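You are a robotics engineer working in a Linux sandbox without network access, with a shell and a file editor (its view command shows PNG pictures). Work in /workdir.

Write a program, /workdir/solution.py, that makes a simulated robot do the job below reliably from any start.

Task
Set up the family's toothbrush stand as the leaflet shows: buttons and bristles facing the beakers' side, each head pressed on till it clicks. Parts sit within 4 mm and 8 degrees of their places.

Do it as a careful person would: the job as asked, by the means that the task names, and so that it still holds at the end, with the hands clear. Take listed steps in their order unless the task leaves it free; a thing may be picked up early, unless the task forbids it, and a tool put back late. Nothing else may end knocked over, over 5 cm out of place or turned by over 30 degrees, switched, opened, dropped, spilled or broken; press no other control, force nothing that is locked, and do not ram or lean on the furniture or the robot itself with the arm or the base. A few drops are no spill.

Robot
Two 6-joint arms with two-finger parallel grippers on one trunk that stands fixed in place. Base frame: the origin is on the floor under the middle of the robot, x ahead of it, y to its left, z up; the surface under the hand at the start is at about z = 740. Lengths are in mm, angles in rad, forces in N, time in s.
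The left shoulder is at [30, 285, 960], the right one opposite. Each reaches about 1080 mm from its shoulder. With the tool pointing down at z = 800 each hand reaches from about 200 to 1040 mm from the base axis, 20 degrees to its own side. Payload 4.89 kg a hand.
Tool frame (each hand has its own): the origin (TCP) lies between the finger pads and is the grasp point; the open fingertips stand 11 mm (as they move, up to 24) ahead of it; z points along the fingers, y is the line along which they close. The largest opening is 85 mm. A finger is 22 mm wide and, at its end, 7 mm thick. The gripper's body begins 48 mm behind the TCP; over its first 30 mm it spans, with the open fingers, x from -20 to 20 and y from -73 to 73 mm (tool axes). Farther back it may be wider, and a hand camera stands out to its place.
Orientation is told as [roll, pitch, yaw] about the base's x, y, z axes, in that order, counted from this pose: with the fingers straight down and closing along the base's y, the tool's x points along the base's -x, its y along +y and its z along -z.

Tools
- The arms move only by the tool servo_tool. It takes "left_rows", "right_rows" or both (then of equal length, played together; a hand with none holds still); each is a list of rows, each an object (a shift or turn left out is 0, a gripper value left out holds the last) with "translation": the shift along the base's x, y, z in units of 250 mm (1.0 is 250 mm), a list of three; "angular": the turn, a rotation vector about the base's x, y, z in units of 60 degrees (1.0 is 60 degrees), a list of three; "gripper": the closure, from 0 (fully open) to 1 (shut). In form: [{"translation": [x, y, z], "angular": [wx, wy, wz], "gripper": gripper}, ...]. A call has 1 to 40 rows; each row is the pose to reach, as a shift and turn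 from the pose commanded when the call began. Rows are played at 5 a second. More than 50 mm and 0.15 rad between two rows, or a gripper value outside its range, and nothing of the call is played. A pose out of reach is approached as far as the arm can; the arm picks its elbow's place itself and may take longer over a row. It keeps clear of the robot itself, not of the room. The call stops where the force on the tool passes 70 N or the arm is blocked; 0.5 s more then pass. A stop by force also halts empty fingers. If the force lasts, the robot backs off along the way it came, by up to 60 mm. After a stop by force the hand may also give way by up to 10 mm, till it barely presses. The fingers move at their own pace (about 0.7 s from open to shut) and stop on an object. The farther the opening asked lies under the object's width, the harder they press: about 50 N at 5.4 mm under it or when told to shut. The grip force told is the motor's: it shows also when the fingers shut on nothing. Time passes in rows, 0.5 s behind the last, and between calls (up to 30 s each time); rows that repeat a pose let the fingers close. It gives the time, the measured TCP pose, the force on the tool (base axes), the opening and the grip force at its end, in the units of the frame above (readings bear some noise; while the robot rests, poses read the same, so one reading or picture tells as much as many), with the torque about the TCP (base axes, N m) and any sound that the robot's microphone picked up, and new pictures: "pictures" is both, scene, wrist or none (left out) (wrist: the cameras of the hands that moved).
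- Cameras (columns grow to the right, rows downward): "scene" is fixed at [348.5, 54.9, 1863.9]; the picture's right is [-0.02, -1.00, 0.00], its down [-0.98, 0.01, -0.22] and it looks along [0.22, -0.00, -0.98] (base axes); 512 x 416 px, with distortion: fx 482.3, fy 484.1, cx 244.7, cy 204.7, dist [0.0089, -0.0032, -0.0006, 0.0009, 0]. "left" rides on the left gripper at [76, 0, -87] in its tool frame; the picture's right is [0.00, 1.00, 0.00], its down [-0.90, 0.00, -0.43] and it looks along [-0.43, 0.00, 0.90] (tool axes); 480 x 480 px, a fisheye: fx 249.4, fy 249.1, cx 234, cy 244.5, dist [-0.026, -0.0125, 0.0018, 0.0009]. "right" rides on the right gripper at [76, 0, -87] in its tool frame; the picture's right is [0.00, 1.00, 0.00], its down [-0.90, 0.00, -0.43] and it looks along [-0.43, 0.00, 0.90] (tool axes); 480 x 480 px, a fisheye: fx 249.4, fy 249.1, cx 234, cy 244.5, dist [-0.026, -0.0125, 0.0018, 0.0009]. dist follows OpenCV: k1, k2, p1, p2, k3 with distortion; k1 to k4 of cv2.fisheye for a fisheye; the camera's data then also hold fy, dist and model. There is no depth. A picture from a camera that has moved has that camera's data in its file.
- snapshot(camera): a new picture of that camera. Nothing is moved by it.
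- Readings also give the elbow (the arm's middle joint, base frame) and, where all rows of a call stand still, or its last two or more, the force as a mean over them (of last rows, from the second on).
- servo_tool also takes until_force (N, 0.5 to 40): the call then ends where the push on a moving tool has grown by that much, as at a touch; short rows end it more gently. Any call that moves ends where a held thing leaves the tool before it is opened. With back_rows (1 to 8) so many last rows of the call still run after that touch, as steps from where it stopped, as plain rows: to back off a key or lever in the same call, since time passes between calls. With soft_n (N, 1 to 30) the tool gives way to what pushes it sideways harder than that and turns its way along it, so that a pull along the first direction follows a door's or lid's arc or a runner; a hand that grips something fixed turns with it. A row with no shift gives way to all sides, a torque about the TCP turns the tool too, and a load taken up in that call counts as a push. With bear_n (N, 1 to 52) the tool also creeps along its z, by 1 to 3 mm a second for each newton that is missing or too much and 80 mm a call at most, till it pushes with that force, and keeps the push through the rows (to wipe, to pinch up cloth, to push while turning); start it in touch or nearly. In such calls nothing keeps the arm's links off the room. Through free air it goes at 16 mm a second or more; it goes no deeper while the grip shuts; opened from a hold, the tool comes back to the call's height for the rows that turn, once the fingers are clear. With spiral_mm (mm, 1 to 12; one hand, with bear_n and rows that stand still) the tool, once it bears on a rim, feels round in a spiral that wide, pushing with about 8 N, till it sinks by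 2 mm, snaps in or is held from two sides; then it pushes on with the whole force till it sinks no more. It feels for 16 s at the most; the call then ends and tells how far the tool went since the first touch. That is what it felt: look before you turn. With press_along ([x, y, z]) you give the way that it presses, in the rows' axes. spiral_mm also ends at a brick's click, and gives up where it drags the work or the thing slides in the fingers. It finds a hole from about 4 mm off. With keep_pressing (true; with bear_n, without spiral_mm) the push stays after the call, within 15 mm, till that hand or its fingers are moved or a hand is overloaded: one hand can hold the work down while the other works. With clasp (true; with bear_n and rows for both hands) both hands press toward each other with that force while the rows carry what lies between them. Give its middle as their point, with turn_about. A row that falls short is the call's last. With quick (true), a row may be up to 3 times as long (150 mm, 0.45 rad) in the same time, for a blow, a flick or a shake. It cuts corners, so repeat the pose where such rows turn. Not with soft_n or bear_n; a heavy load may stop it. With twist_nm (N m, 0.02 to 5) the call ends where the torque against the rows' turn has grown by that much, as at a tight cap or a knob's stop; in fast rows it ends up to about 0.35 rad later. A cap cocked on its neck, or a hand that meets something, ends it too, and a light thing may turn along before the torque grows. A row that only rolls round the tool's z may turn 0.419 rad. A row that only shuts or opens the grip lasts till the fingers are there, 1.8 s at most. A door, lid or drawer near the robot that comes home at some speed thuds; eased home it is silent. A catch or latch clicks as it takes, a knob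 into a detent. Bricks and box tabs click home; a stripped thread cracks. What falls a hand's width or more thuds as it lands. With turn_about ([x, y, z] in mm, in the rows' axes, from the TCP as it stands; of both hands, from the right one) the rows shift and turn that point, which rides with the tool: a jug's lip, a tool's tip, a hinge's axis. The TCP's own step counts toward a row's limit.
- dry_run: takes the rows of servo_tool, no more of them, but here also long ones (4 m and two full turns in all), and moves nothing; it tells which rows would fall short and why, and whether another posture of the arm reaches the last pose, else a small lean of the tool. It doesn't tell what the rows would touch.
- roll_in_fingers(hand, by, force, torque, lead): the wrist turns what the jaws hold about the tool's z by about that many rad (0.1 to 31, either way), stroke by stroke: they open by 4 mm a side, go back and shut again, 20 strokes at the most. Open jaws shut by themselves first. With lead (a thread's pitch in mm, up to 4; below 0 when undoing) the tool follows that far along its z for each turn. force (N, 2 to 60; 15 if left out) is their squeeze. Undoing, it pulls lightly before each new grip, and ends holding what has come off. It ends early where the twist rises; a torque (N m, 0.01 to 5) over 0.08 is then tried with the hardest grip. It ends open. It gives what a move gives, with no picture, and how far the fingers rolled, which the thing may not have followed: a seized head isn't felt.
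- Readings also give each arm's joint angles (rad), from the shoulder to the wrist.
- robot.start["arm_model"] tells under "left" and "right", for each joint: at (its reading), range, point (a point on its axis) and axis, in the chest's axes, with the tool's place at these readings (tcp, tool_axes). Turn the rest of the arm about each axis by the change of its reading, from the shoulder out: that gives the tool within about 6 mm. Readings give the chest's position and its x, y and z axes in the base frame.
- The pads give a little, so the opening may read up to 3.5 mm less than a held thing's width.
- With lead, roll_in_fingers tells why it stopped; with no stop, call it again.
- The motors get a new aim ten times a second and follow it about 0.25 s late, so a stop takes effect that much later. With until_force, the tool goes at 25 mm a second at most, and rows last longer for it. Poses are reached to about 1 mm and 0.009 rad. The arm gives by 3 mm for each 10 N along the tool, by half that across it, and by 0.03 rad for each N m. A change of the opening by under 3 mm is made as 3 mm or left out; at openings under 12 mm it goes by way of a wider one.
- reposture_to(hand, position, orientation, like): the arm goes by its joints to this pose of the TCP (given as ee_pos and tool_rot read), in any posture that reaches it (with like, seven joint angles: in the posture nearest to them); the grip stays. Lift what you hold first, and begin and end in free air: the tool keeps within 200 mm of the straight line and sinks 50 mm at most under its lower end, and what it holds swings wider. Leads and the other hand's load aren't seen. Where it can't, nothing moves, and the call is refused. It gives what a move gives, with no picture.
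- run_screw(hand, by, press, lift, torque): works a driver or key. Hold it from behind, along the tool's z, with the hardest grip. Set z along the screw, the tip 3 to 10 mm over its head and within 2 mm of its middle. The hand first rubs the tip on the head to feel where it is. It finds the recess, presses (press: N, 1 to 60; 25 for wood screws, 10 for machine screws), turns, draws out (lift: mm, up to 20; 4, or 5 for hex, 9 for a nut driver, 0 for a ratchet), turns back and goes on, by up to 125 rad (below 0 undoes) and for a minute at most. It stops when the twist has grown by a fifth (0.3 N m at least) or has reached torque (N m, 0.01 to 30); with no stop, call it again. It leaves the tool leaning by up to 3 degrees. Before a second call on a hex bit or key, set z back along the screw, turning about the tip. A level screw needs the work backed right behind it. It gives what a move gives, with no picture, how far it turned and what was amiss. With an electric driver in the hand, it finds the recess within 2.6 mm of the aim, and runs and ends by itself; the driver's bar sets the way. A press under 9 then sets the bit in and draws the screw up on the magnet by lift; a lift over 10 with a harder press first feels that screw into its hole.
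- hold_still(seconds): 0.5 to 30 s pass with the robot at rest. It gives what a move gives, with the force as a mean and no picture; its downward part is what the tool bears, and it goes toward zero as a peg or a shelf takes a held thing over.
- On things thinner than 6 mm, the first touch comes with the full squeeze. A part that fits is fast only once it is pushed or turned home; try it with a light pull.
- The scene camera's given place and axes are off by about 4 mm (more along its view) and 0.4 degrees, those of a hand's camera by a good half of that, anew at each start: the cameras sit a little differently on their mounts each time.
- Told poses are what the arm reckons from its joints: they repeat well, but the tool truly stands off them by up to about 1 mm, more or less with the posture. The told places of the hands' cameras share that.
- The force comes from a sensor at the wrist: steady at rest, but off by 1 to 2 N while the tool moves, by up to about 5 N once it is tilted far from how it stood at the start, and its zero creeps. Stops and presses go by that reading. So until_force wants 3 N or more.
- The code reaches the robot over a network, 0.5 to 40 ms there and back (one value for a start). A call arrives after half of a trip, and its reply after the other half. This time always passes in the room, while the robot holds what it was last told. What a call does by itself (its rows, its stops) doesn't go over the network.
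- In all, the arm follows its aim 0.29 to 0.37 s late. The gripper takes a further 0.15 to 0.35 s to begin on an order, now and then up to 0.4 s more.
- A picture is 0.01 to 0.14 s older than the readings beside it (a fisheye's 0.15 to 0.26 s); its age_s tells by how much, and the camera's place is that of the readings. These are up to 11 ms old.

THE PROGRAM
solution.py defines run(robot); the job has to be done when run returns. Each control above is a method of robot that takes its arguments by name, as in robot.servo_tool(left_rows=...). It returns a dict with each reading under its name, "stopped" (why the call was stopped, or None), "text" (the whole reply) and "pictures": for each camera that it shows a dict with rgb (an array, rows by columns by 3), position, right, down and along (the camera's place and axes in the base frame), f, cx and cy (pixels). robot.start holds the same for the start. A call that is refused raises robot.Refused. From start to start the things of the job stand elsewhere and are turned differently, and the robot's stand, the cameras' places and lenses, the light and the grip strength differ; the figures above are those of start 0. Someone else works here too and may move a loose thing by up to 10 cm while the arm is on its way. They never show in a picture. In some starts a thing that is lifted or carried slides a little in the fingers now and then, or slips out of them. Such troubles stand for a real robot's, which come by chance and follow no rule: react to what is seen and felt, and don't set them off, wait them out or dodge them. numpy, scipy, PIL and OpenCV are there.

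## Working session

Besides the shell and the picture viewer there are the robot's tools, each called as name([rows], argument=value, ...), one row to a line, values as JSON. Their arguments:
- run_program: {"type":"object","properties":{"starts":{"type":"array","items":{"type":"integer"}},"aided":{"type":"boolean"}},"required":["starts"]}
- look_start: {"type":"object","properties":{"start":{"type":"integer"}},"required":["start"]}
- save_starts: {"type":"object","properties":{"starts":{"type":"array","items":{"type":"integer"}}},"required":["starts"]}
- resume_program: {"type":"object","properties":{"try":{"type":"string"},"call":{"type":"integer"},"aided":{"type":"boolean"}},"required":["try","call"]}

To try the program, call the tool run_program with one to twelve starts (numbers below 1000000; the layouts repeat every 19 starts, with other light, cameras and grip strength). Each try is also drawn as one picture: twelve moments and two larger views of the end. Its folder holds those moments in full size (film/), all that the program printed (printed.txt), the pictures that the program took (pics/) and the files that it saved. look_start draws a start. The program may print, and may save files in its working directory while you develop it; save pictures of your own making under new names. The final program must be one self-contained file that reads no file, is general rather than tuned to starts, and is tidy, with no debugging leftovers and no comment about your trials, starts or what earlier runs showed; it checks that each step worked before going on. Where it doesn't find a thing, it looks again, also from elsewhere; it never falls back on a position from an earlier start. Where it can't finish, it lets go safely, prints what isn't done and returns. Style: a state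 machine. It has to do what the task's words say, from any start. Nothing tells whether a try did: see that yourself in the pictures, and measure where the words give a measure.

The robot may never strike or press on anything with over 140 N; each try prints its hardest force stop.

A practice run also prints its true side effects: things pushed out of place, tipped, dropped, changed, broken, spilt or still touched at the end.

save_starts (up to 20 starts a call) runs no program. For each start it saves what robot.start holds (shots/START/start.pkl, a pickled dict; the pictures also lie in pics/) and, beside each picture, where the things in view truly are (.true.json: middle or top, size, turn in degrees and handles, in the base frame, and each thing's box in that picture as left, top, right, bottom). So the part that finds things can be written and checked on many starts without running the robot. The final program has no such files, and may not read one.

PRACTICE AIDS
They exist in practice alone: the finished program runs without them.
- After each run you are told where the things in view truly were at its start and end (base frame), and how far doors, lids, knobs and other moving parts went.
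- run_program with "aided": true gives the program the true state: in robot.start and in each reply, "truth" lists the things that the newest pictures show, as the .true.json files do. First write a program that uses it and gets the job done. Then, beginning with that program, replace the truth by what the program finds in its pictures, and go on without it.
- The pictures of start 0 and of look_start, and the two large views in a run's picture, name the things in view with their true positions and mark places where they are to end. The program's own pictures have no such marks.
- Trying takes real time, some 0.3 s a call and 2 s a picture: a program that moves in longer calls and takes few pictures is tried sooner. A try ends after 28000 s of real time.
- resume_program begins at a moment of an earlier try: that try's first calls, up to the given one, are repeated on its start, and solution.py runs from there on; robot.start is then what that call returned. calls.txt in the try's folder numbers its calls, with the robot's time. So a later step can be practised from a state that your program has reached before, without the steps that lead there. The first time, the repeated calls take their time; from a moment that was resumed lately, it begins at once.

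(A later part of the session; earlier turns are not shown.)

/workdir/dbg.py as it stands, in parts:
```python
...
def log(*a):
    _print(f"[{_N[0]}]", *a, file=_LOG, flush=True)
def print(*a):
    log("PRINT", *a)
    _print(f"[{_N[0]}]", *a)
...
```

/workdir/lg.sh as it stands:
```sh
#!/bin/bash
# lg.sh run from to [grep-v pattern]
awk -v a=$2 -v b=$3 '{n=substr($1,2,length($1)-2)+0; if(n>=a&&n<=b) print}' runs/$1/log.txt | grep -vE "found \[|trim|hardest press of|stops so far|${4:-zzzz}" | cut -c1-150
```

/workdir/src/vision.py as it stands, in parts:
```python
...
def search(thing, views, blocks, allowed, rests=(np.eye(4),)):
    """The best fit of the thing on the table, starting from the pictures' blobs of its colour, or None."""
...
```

run_program(starts=[2,7,8,9,10,11,12,13])

```text
start 2: the program ran to its end; ended at 1143 s after 494 calls; force stops 0; side effects: none; picture: runs/022_start2/film.png
truly, at the start (base frame, mm): toothbrush stand middle [771.0, 94.0, 760.0], turned 177.0 degrees; pink toothbrush handle middle [768.0, 409.0, 819.0], turned -108.0 degrees; pink marker ring middle [752.0, -462.0, 744.0], turned 25.0 degrees; head cover middle [619.0, 259.0, 753.0], turned 115.0 degrees; blue toothbrush handle middle [780.0, 239.0, 819.0], turned -88.0 degrees; blue marker ring middle [761.0, -59.0, 744.0], turned -168.0 degrees; head cover middle [661.0, 210.0, 753.0], turned 17.0 degrees; green toothbrush handle middle [614.0, 210.0, 819.0], turned -62.0 degrees; green marker ring middle [526.0, -240.0, 744.0], turned 55.0 degrees; head cover middle [545.0, 320.0, 753.0], turned 47.0 degrees; purple rinsing beaker middle [863.0, 320.0, 780.0], turned -105.0 degrees; teal rinsing beaker middle [537.0, 388.0, 780.0],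 turned -94.0 degrees; clear hood middle [758.0, -330.0, 779.0], turned 90.0 degrees; red toothpaste tube middle [504.0, 48.0, 806.0], turned 105.0 degrees; brush head middle [614.0, -183.0, 788.0], turned -88.0 degrees; brush head middle [616.0, -229.0, 788.0], turned -88.0 degrees
truly, at the end (base frame, mm): toothbrush stand middle [771.0, 94.0, 760.0], turned 177.0 degrees; pink toothbrush handle middle [874.0, 51.0, 827.0], turned 177.0 degrees; head cover middle [874.0, 57.0, 945.0], turned 177.0 degrees; blue toothbrush handle middle [814.0, 54.0, 827.0], turned 177.0 degrees; head cover middle [814.0, 59.0, 945.0], turned -3.0 degrees; green toothbrush handle middle [754.0, 57.0, 827.0], turned 178.0 degrees; green marker ring middle [754.0, 56.0, 882.0], turned 55.0 degrees; head cover middle [754.0, 62.0, 945.0], turned -5.0 degrees; purple rinsing beaker middle [875.0, 120.0, 788.0], turned -112.0 degrees; teal rinsing beaker middle [802.0, 124.0, 788.0], turned -93.0 degrees; clear hood middle [685.0, 129.0, 802.0], turned 177.0 degrees; red toothpaste tube middle [669.0, 61.0, 814.0], turned 177.0 degrees; brush head middle [814.0, 57.0, 921.0], turned 177.0 degrees; brush head middle [754.0, 60.0, 921.0], turned 177.0 degrees; brush head middle [874.0, 54.0, 921.0], turned 177.0 degrees; brush head middle [703.0, 126.0, 797.0], turned 177.0 degrees
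[77] Carry: the hand has lost its load (practice)
[277] Align: the hand has lost its load (practice)
[427] Carry: the hand has lost its load (practice)
[458] Align: the hand has lost its load (practice)
[493] The toothbrush stand is set up.

start 7: the program ran to its end; ended at 1882 s after 710 calls; force stops 0; side effects: none; picture: runs/022_start7/film.png
truly, at the start (base frame, mm): toothbrush stand middle [653.0, 2.0, 760.0], turned 102.0 degrees; pink toothbrush handle middle [765.0, 360.0, 819.0], turned -63.0 degrees; pink marker ring middle [493.0, -58.0, 744.0], turned -140.0 degrees; head cover middle [488.0, 231.0, 753.0], turned 55.0 degrees; blue toothbrush handle middle [732.0, 219.0, 819.0], turned -116.0 degrees; blue marker ring middle [845.0, -304.0, 744.0], turned 105.0 degrees; head cover middle [518.0, 45.0, 753.0], turned -173.0 degrees; green toothbrush handle middle [670.0, 320.0, 819.0], turned -122.0 degrees; green marker ring middle [489.0, -388.0, 744.0], turned 137.0 degrees; head cover middle [874.0, 365.0, 753.0], turned 154.0 degrees; purple rinsing beaker middle [659.0, 454.0, 780.0], turned 116.0 degrees; teal rinsing beaker middle [489.0, 305.0, 780.0], turned 110.0 degrees; clear hood middle [504.0, -161.0, 779.0], turned -108.0 degrees; red toothpaste tube middle [585.0, -254.0, 806.0], turned 4.0 degrees; brush head middle [715.0, -206.0, 788.0], turned -86.0 degrees; brush head middle [718.0, -252.0, 788.0], turned -86.0 degrees
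truly, at the end (base frame, mm): toothbrush stand middle [653.0, 2.0, 760.0], turned 102.0 degrees; pink toothbrush handle middle [637.0, -109.0, 827.0], turned 99.0 degrees; pink marker ring middle [637.0, -109.0, 882.0], turned -157.0 degrees; head cover middle [630.0, -49.0, 945.0], turned 101.0 degrees; blue toothbrush handle middle [625.0, -50.0, 827.0], turned 103.0 degrees; blue marker ring middle [624.0, -51.0, 882.0], turned 110.0 degrees; head cover middle [642.0, -107.0, 945.0], turned 101.0 degrees; green toothbrush handle middle [612.0, 9.0, 827.0], turned 103.0 degrees; green marker ring middle [612.0, 9.0, 882.0], turned 138.0 degrees; head cover middle [616.0, 11.0, 945.0], turned -78.0 degrees; purple rinsing beaker middle [704.0, -93.0, 788.0], turned 116.0 degrees; teal rinsing beaker middle [689.0, -19.0, 788.0], turned 115.0 degrees; clear hood middle [664.0, 94.0, 802.0], turned -78.0 degrees; red toothpaste tube middle [594.0, 92.0, 814.0], turned -76.0 degrees; brush head middle [640.0, -108.0, 921.0], turned 102.0 degrees; brush head middle [659.0, 112.0, 798.0], turned 102.0 degrees
[30] Align: the hand has lost its load (practice)
[65] Carry: the left arm stopped in row 5 (left hand): the held thing left the tool; the commanded pose is now the measured one
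[102] Grasp: the fingers don't hold the blue handle as they should
[256] Align: the hand has lost its load (practice)
[341] Carry: the left arm stopped in row 7 (left hand): the held thing left the tool; the commanded pose is now the measured one
[444] Carry: the hand has lost its load (practice)
[639] Carry: the hand has lost its load (practice)
[681] Align: the stand is not where it was
[709] The toothbrush stand is set up.

start 8: the program ran to its end; ended at 2188 s after 794 calls; force stops 0; side effects: none; picture: runs/022_start8/film.png
truly, at the start (base frame, mm): toothbrush stand middle [737.0, 110.0, 760.0], turned 103.0 degrees; pink toothbrush handle middle [790.0, 457.0, 819.0], turned -111.0 degrees; pink marker ring middle [859.0, -88.0, 744.0], turned -166.0 degrees; head cover middle [757.0, 319.0, 753.0], turned -126.0 degrees; blue toothbrush handle middle [900.0, 295.0, 819.0], turned -110.0 degrees; blue marker ring middle [790.0, -196.0, 744.0], turned -63.0 degrees; head cover middle [941.0, 419.0, 753.0], turned 58.0 degrees; green toothbrush handle middle [799.0, 404.0, 819.0], turned -84.0 degrees; green marker ring middle [756.0, -339.0, 744.0], turned 61.0 degrees; head cover middle [597.0, 306.0, 753.0], turned -116.0 degrees; purple rinsing beaker middle [885.0, 519.0, 780.0], turned 1.0 degrees; teal rinsing beaker middle [717.0, 415.0, 780.0], turned 14.0 degrees; clear hood middle [841.0, -135.0, 779.0], turned -2.0 degrees; red toothpaste tube middle [591.0, -201.0, 806.0], turned -90.0 degrees; brush head middle [701.0, -151.0, 788.0], turned -90.0 degrees; brush head middle [701.0, -197.0, 788.0], turned -90.0 degrees
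truly, at the end (base frame, mm): toothbrush stand middle [737.0, 110.0, 760.0], turned 103.0 degrees; pink toothbrush handle middle [722.0, -1.0, 827.0], turned 103.0 degrees; head cover middle [702.0, 118.0, 945.0], turned -78.0 degrees; blue toothbrush handle middle [709.0, 58.0, 827.0], turned 102.0 degrees; blue marker ring middle [709.0, 57.0, 882.0], turned -63.0 degrees; head cover middle [715.0, 59.0, 945.0], turned 102.0 degrees; green toothbrush handle middle [697.0, 117.0, 827.0], turned 103.0 degrees; green marker ring middle [696.0, 116.0, 882.0], turned 57.0 degrees; head cover middle [728.0, 0.0, 945.0], turned -77.0 degrees; purple rinsing beaker middle [788.0, 15.0, 788.0], turned -156.0 degrees; teal rinsing beaker middle [772.0, 90.0, 788.0], turned 165.0 degrees; clear hood middle [747.0, 202.0, 802.0], turned 103.0 degrees; red toothpaste tube middle [677.0, 199.0, 814.0], turned -78.0 degrees; brush head middle [725.0, 0.0, 921.0], turned 103.0 degrees; brush head middle [712.0, 58.0, 921.0], turned 103.0 degrees; brush head middle [700.0, 117.0, 921.0], turned 102.0 degrees
[64] Approach: the pink ring can't be made out
[282] Carry: the hand has lost its load (practice)
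[358] Carry: the right arm stopped in row 5 (right hand): the held thing left the tool; the commanded pose is now the measured one
[378] Grasp: the fingers meet something on their way down to the hood
[396] Grasp: the right arm stopped in row 7 (right hand): the held thing left the tool; the commanded pose is now the measured one
[435] Carry: the arm can't set the hood down as it sits in the fingers
[470] Align: the hand has lost its load (practice)
[524] Insert: the hood doesn't go into its place
[570] Carry: the left arm stopped in row 4 (left hand): the held thing left the tool; the commanded pose is now the measured one
[631] Carry: the hand has lost its load (practice)
[697] Align: the hand has lost its load (practice)
[729] Align: the tube doesn't go into its place
[793] The toothbrush stand is set up.

start 9: the program ran to its end; ended at 1530 s after 631 calls; force stops 0; side effects: none; picture: runs/022_start9/film.png
truly, at the start (base frame, mm): toothbrush stand middle [592.0, 22.0, 760.0], turned -113.0 degrees; pink toothbrush handle middle [885.0, 321.0, 819.0], turned -72.0 degrees; pink marker ring middle [763.0, -174.0, 744.0], turned -72.0 degrees; head cover middle [502.0, 415.0, 753.0], turned 88.0 degrees; blue toothbrush handle middle [780.0, 225.0, 819.0], turned -68.0 degrees; blue marker ring middle [460.0, -306.0, 744.0], turned -50.0 degrees; head cover middle [805.0, 435.0, 753.0], turned -73.0 degrees; green toothbrush handle middle [874.0, 257.0, 819.0], turned -73.0 degrees; green marker ring middle [565.0, -390.0, 744.0], turned -101.0 degrees; head cover middle [523.0, 314.0, 753.0], turned -21.0 degrees; purple rinsing beaker middle [791.0, 36.0, 780.0], turned 67.0 degrees; teal rinsing beaker middle [549.0, 541.0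, 780.0], turned 101.0 degrees; clear hood middle [528.0, -249.0, 779.0], turned 171.0 degrees; red toothpaste tube middle [741.0, -344.0, 806.0], turned 46.0 degrees; brush head middle [655.0, -185.0, 788.0], turned -94.0 degrees; brush head middle [651.0, -231.0, 788.0], turned -94.0 degrees
truly, at the end (base frame, mm): toothbrush stand middle [592.0, 22.0, 760.0], turned -113.0 degrees; pink toothbrush handle middle [668.0, 103.0, 827.0], turned -116.0 degrees; pink marker ring middle [668.0, 103.0, 882.0], turned -68.0 degrees; head cover middle [639.0, 50.0, 945.0], turned 67.0 degrees; blue toothbrush handle middle [644.0, 48.0, 827.0], turned -113.0 degrees; blue marker ring middle [645.0, 48.0, 882.0], turned -47.0 degrees; head cover middle [616.0, -5.0, 945.0], turned -114.0 degrees; green toothbrush handle middle [621.0, -7.0, 827.0], turned -113.0 degrees; green marker ring middle [620.0, -7.0, 882.0], turned -99.0 degrees; head cover middle [663.0, 106.0, 945.0], turned 68.0 degrees; purple rinsing beaker middle [605.0, 128.0, 788.0], turned 71.0 degrees; teal rinsing beaker middle [574.0, 60.0, 788.0], turned 97.0 degrees; clear hood middle [530.0, -48.0, 802.0], turned -113.0 degrees; red toothpaste tube middle [587.0, -84.0, 814.0], turned 66.0 degrees; brush head middle [642.0, 49.0, 921.0], turned -114.0 degrees; brush head middle [618.0, -6.0, 921.0], turned -113.0 degrees
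[31] Align: the hand has lost its load (practice)
[85] Carry: the hand has lost its load (practice)
[173] Carry: the hand has lost its load (practice)
[314] Settle: the cover doesn't go into its place
[364] Insert: the cover doesn't go into its place
[532] Align: the hand has lost its load (practice)
[630] The toothbrush stand is set up.

start 10: the program ran to its end; ended at 1759 s after 659 calls; force stops 0; side effects: none; picture: runs/022_start10/film.png
truly, at the start (base frame, mm): toothbrush stand middle [717.0, 89.0, 760.0], turned -108.0 degrees; pink toothbrush handle middle [731.0, 459.0, 819.0], turned -53.0 degrees; pink marker ring middle [578.0, 167.0, 744.0], turned 171.0 degrees; head cover middle [510.0, 48.0, 753.0], turned -52.0 degrees; blue toothbrush handle middle [642.0, 341.0, 819.0], turned -90.0 degrees; blue marker ring middle [463.0, -185.0, 744.0], turned -34.0 degrees; head cover middle [560.0, 239.0, 753.0], turned -14.0 degrees; green toothbrush handle middle [770.0, 400.0, 819.0], turned -48.0 degrees; green marker ring middle [462.0, -36.0, 744.0], turned -124.0 degrees; head cover middle [463.0, 212.0, 753.0], turned -133.0 degrees; purple rinsing beaker middle [501.0, 499.0, 780.0], turned -111.0 degrees; teal rinsing beaker middle [646.0, 500.0, 780.0], turned -163.0 degrees; clear hood middle [648.0, -416.0, 779.0], turned 34.0 degrees; red toothpaste tube middle [573.0, -199.0, 806.0], turned -68.0 degrees; brush head middle [700.0, -112.0, 788.0], turned -104.0 degrees; brush head middle [689.0, -157.0, 788.0], turned -104.0 degrees
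truly, at the end (base frame, mm): toothbrush stand middle [717.0, 89.0, 760.0], turned -108.0 degrees; pink toothbrush handle middle [786.0, 176.0, 827.0], turned -108.0 degrees; pink marker ring middle [786.0, 176.0, 882.0], turned 152.0 degrees; head cover middle [763.0, 120.0, 945.0], turned -109.0 degrees; blue toothbrush handle middle [767.0, 119.0, 827.0], turned -108.0 degrees; blue marker ring middle [768.0, 119.0, 882.0], turned -3.0 degrees; head cover middle [743.0, 64.0, 946.0], turned 70.0 degrees; green toothbrush handle middle [748.0, 62.0, 827.0], turned -108.0 degrees; green marker ring middle [749.0, 62.0, 882.0], turned -124.0 degrees; head cover middle [781.0, 177.0, 945.0], turned -108.0 degrees; purple rinsing beaker middle [721.0, 196.0, 788.0], turned -106.0 degrees; teal rinsing beaker middle [697.0, 125.0, 788.0], turned 91.0 degrees; clear hood middle [660.0, 15.0, 802.0], turned 72.0 degrees; red toothpaste tube middle [722.0, -19.0, 814.0], turned -108.0 degrees; brush head middle [765.0, 120.0, 921.0], turned -108.0 degrees; brush head middle [746.0, 63.0, 922.0], turned -108.0 degrees
[22] Grasp: the left arm stopped in row 7 (left hand): the held thing left the tool; the commanded pose is now the measured one
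[60] Carry: the left arm stopped in row 6 (left hand): the held thing left the tool; the commanded pose is now the measured one
[101] Carry: the right arm stopped in row 5 (right hand): the held thing left the tool; the commanded pose is now the measured one
[212] Carry: the hand has lost its load (practice)
[279] Align: the hand has lost its load (practice)
[455] Align: the hand has lost its load (practice)
[618] Carry: the hand has lost its load (practice)
[658] The toothbrush stand is set up.

start 11: the program ran to its end; ended at 1261 s after 507 calls; force stops 0; side effects: none; picture: runs/022_start11/film.png
truly, at the start (base frame, mm): toothbrush stand middle [768.0, 219.0, 760.0], turned 11.0 degrees; pink toothbrush handle middle [640.0, 466.0, 819.0], turned -86.0 degrees; pink marker ring middle [519.0, 214.0, 744.0], turned 92.0 degrees; head cover middle [393.0, 241.0, 753.0], turned -60.0 degrees; blue toothbrush handle middle [666.0, 382.0, 819.0], turned -66.0 degrees; blue marker ring middle [472.0, -288.0, 744.0], turned -57.0 degrees; head cover middle [542.0, 416.0, 753.0], turned 126.0 degrees; green toothbrush handle middle [776.0, 374.0, 819.0], turned -114.0 degrees; green marker ring middle [407.0, -59.0, 744.0], turned 77.0 degrees; head cover middle [833.0, 543.0, 753.0], turned 62.0 degrees; purple rinsing beaker middle [459.0, 425.0, 780.0], turned 104.0 degrees; teal rinsing beaker middle [622.0, 572.0, 780.0], turned 129.0 degrees; clear hood middle [552.0, -251.0, 779.0], turned 148.0 degrees; red toothpaste tube middle [682.0, 39.0, 806.0], turned 101.0 degrees; brush head middle [471.0, 44.0, 788.0], turned -81.0 degrees; brush head middle [478.0, -1.0, 788.0], turned -81.0 degrees
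truly, at the end (base frame, mm): toothbrush stand middle [768.0, 219.0, 760.0], turned 11.0 degrees; pink toothbrush handle middle [657.0, 236.0, 827.0], turned 11.0 degrees; pink marker ring middle [657.0, 236.0, 882.0], turned 102.0 degrees; head cover middle [717.0, 243.0, 945.0], turned 11.0 degrees; blue toothbrush handle middle [716.0, 248.0, 827.0], turned 12.0 degrees; blue marker ring middle [716.0, 247.0, 882.0], turned -62.0 degrees; head cover middle [777.0, 254.0, 945.0], turned 11.0 degrees; green toothbrush handle middle [776.0, 259.0, 827.0], turned 11.0 degrees; head cover middle [659.0, 231.0, 945.0], turned 11.0 degrees; purple rinsing beaker middle [673.0, 170.0, 788.0], turned 99.0 degrees; teal rinsing beaker middle [746.0, 183.0, 788.0], turned 141.0 degrees; clear hood middle [859.0, 206.0, 802.0], turned -169.0 degrees; red toothpaste tube middle [858.0, 275.0, 814.0], turned 10.0 degrees; brush head middle [842.0, 205.0, 797.0], turned 11.0 degrees; brush head middle [717.0, 245.0, 921.0], turned 11.0 degrees; brush head middle [877.0, 212.0, 798.0], turned 12.0 degrees
[179] Carry: the hand has lost its load (practice)
[251] Carry: the hand has lost its load (practice)
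[426] Align: the hand has lost its load (practice)
[468] Align: the hand has lost its load (practice)
[506] The toothbrush stand is set up.

start 12: the program ran to its end; ended at 1325 s after 532 calls; force stops 0; side effects: none; picture: runs/022_start12/film.png
truly, at the start (base frame, mm): toothbrush stand middle [585.0, 10.0, 760.0], turned -98.0 degrees; pink toothbrush handle middle [725.0, 438.0, 819.0], turned -114.0 degrees; pink marker ring middle [745.0, -441.0, 744.0], turned 52.0 degrees; head cover middle [527.0, 410.0, 753.0], turned -163.0 degrees; blue toothbrush handle middle [722.0, 141.0, 819.0], turned -129.0 degrees; blue marker ring middle [831.0, -283.0, 744.0], turned 58.0 degrees; head cover middle [435.0, 355.0, 753.0], turned -38.0 degrees; green toothbrush handle middle [716.0, 377.0, 819.0], turned -121.0 degrees; green marker ring middle [718.0, -229.0, 744.0], turned 17.0 degrees; head cover middle [459.0, 140.0, 753.0], turned -57.0 degrees; purple rinsing beaker middle [629.0, 422.0, 780.0], turned 113.0 degrees; teal rinsing beaker middle [483.0, 236.0, 780.0], turned -101.0 degrees; clear hood middle [497.0, -420.0, 779.0], turned 141.0 degrees; red toothpaste tube middle [757.0, 81.0, 806.0], turned 164.0 degrees; brush head middle [598.0, -183.0, 788.0], turned -94.0 degrees; brush head middle [595.0, -229.0, 788.0], turned -94.0 degrees
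truly, at the end (base frame, mm): toothbrush stand middle [585.0, 10.0, 760.0], turned -98.0 degrees; pink toothbrush handle middle [638.0, 108.0, 827.0], turned -99.0 degrees; pink marker ring middle [638.0, 108.0, 882.0], turned 53.0 degrees; head cover middle [624.0, 50.0, 945.0], turned -99.0 degrees; blue toothbrush handle middle [629.0, 49.0, 827.0], turned -98.0 degrees; blue marker ring middle [629.0, 48.0, 882.0], turned 51.0 degrees; head cover middle [615.0, -10.0, 945.0], turned 81.0 degrees; green toothbrush handle middle [620.0, -10.0, 827.0], turned -99.0 degrees; green marker ring middle [620.0, -11.0, 882.0], turned 20.0 degrees; head cover middle [633.0, 108.0, 945.0], turned -98.0 degrees; purple rinsing beaker middle [571.0, 116.0, 788.0], turned 25.0 degrees; teal rinsing beaker middle [559.0, 43.0, 788.0], turned -99.0 degrees; clear hood middle [543.0, -73.0, 802.0], turned 82.0 degrees; red toothpaste tube middle [609.0, -95.0, 814.0], turned 78.0 degrees; brush head middle [626.0, 49.0, 922.0], turned -98.0 degrees; brush head middle [617.0, -10.0, 922.0], turned -98.0 degrees
[151] Align: the hand has lost its load (practice)
[246] Carry: the hand has lost its load (practice)
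[264] Approach: the cover is not where it was
[417] Carry: the hand has lost its load (practice)
[496] Align: the hand has lost its load (practice)
[531] The toothbrush stand is set up.

start 13: the program ran to its end; ended at 1188 s after 503 calls; force stops 0; side effects: none; picture: runs/022_start13/film.png
truly, at the start (base frame, mm): toothbrush stand middle [893.0, 104.0, 760.0], turned -27.0 degrees; pink toothbrush handle middle [714.0, 299.0, 819.0], turned -68.0 degrees; pink marker ring middle [911.0, -267.0, 744.0], turned 165.0 degrees; head cover middle [682.0, 223.0, 753.0], turned -152.0 degrees; blue toothbrush handle middle [917.0, 280.0, 819.0], turned -74.0 degrees; blue marker ring middle [967.0, -117.0, 744.0], turned -57.0 degrees; head cover middle [623.0, 44.0, 753.0], turned 43.0 degrees; green toothbrush handle middle [806.0, 297.0, 819.0], turned -66.0 degrees; green marker ring middle [655.0, -279.0, 744.0], turned 150.0 degrees; head cover middle [744.0, 408.0, 753.0], turned 83.0 degrees; purple rinsing beaker middle [627.0, 152.0, 780.0], turned -5.0 degrees; teal rinsing beaker middle [645.0, 422.0, 780.0], turned -79.0 degrees; clear hood middle [887.0, -128.0, 779.0], turned 73.0 degrees; red toothpaste tube middle [651.0, -35.0, 806.0], turned -105.0 degrees; brush head middle [775.0, -169.0, 788.0], turned -97.0 degrees; brush head middle [769.0, -214.0, 788.0], turned -97.0 degrees
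truly, at the end (base frame, mm): toothbrush stand middle [856.0, 102.0, 760.0], turned -29.0 degrees; pink toothbrush handle middle [782.0, 186.0, 827.0], turned -28.0 degrees; pink marker ring middle [782.0, 186.0, 882.0], turned 152.0 degrees; head cover middle [832.0, 153.0, 945.0], turned 151.0 degrees; blue toothbrush handle middle [835.0, 157.0, 827.0], turned -28.0 degrees; blue marker ring middle [835.0, 157.0, 882.0], turned 2.0 degrees; head cover middle [885.0, 123.0, 945.0], turned 151.0 degrees; green toothbrush handle middle [888.0, 128.0, 827.0], turned -28.0 degrees; green marker ring middle [887.0, 128.0, 882.0], turned 146.0 degrees; head cover middle [780.0, 181.0, 945.0], turned 152.0 degrees; purple rinsing beaker middle [751.0, 125.0, 788.0], turned 7.0 degrees; teal rinsing beaker middle [817.0, 89.0, 788.0], turned -78.0 degrees; clear hood middle [919.0, 33.0, 802.0], turned 151.0 degrees; red toothpaste tube middle [963.0, 88.0, 814.0], turned -29.0 degrees; brush head middle [781.0, 183.0, 921.0], turned -28.0 degrees; brush head middle [834.0, 155.0, 921.0], turned -28.0 degrees
[369] The hood doesn't sit right.
[434] Align: the stand is not where it was
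[446] Align: the stand is not where it was
[458] Align: the stand is not where it was
[502] The toothbrush stand is set up.
```

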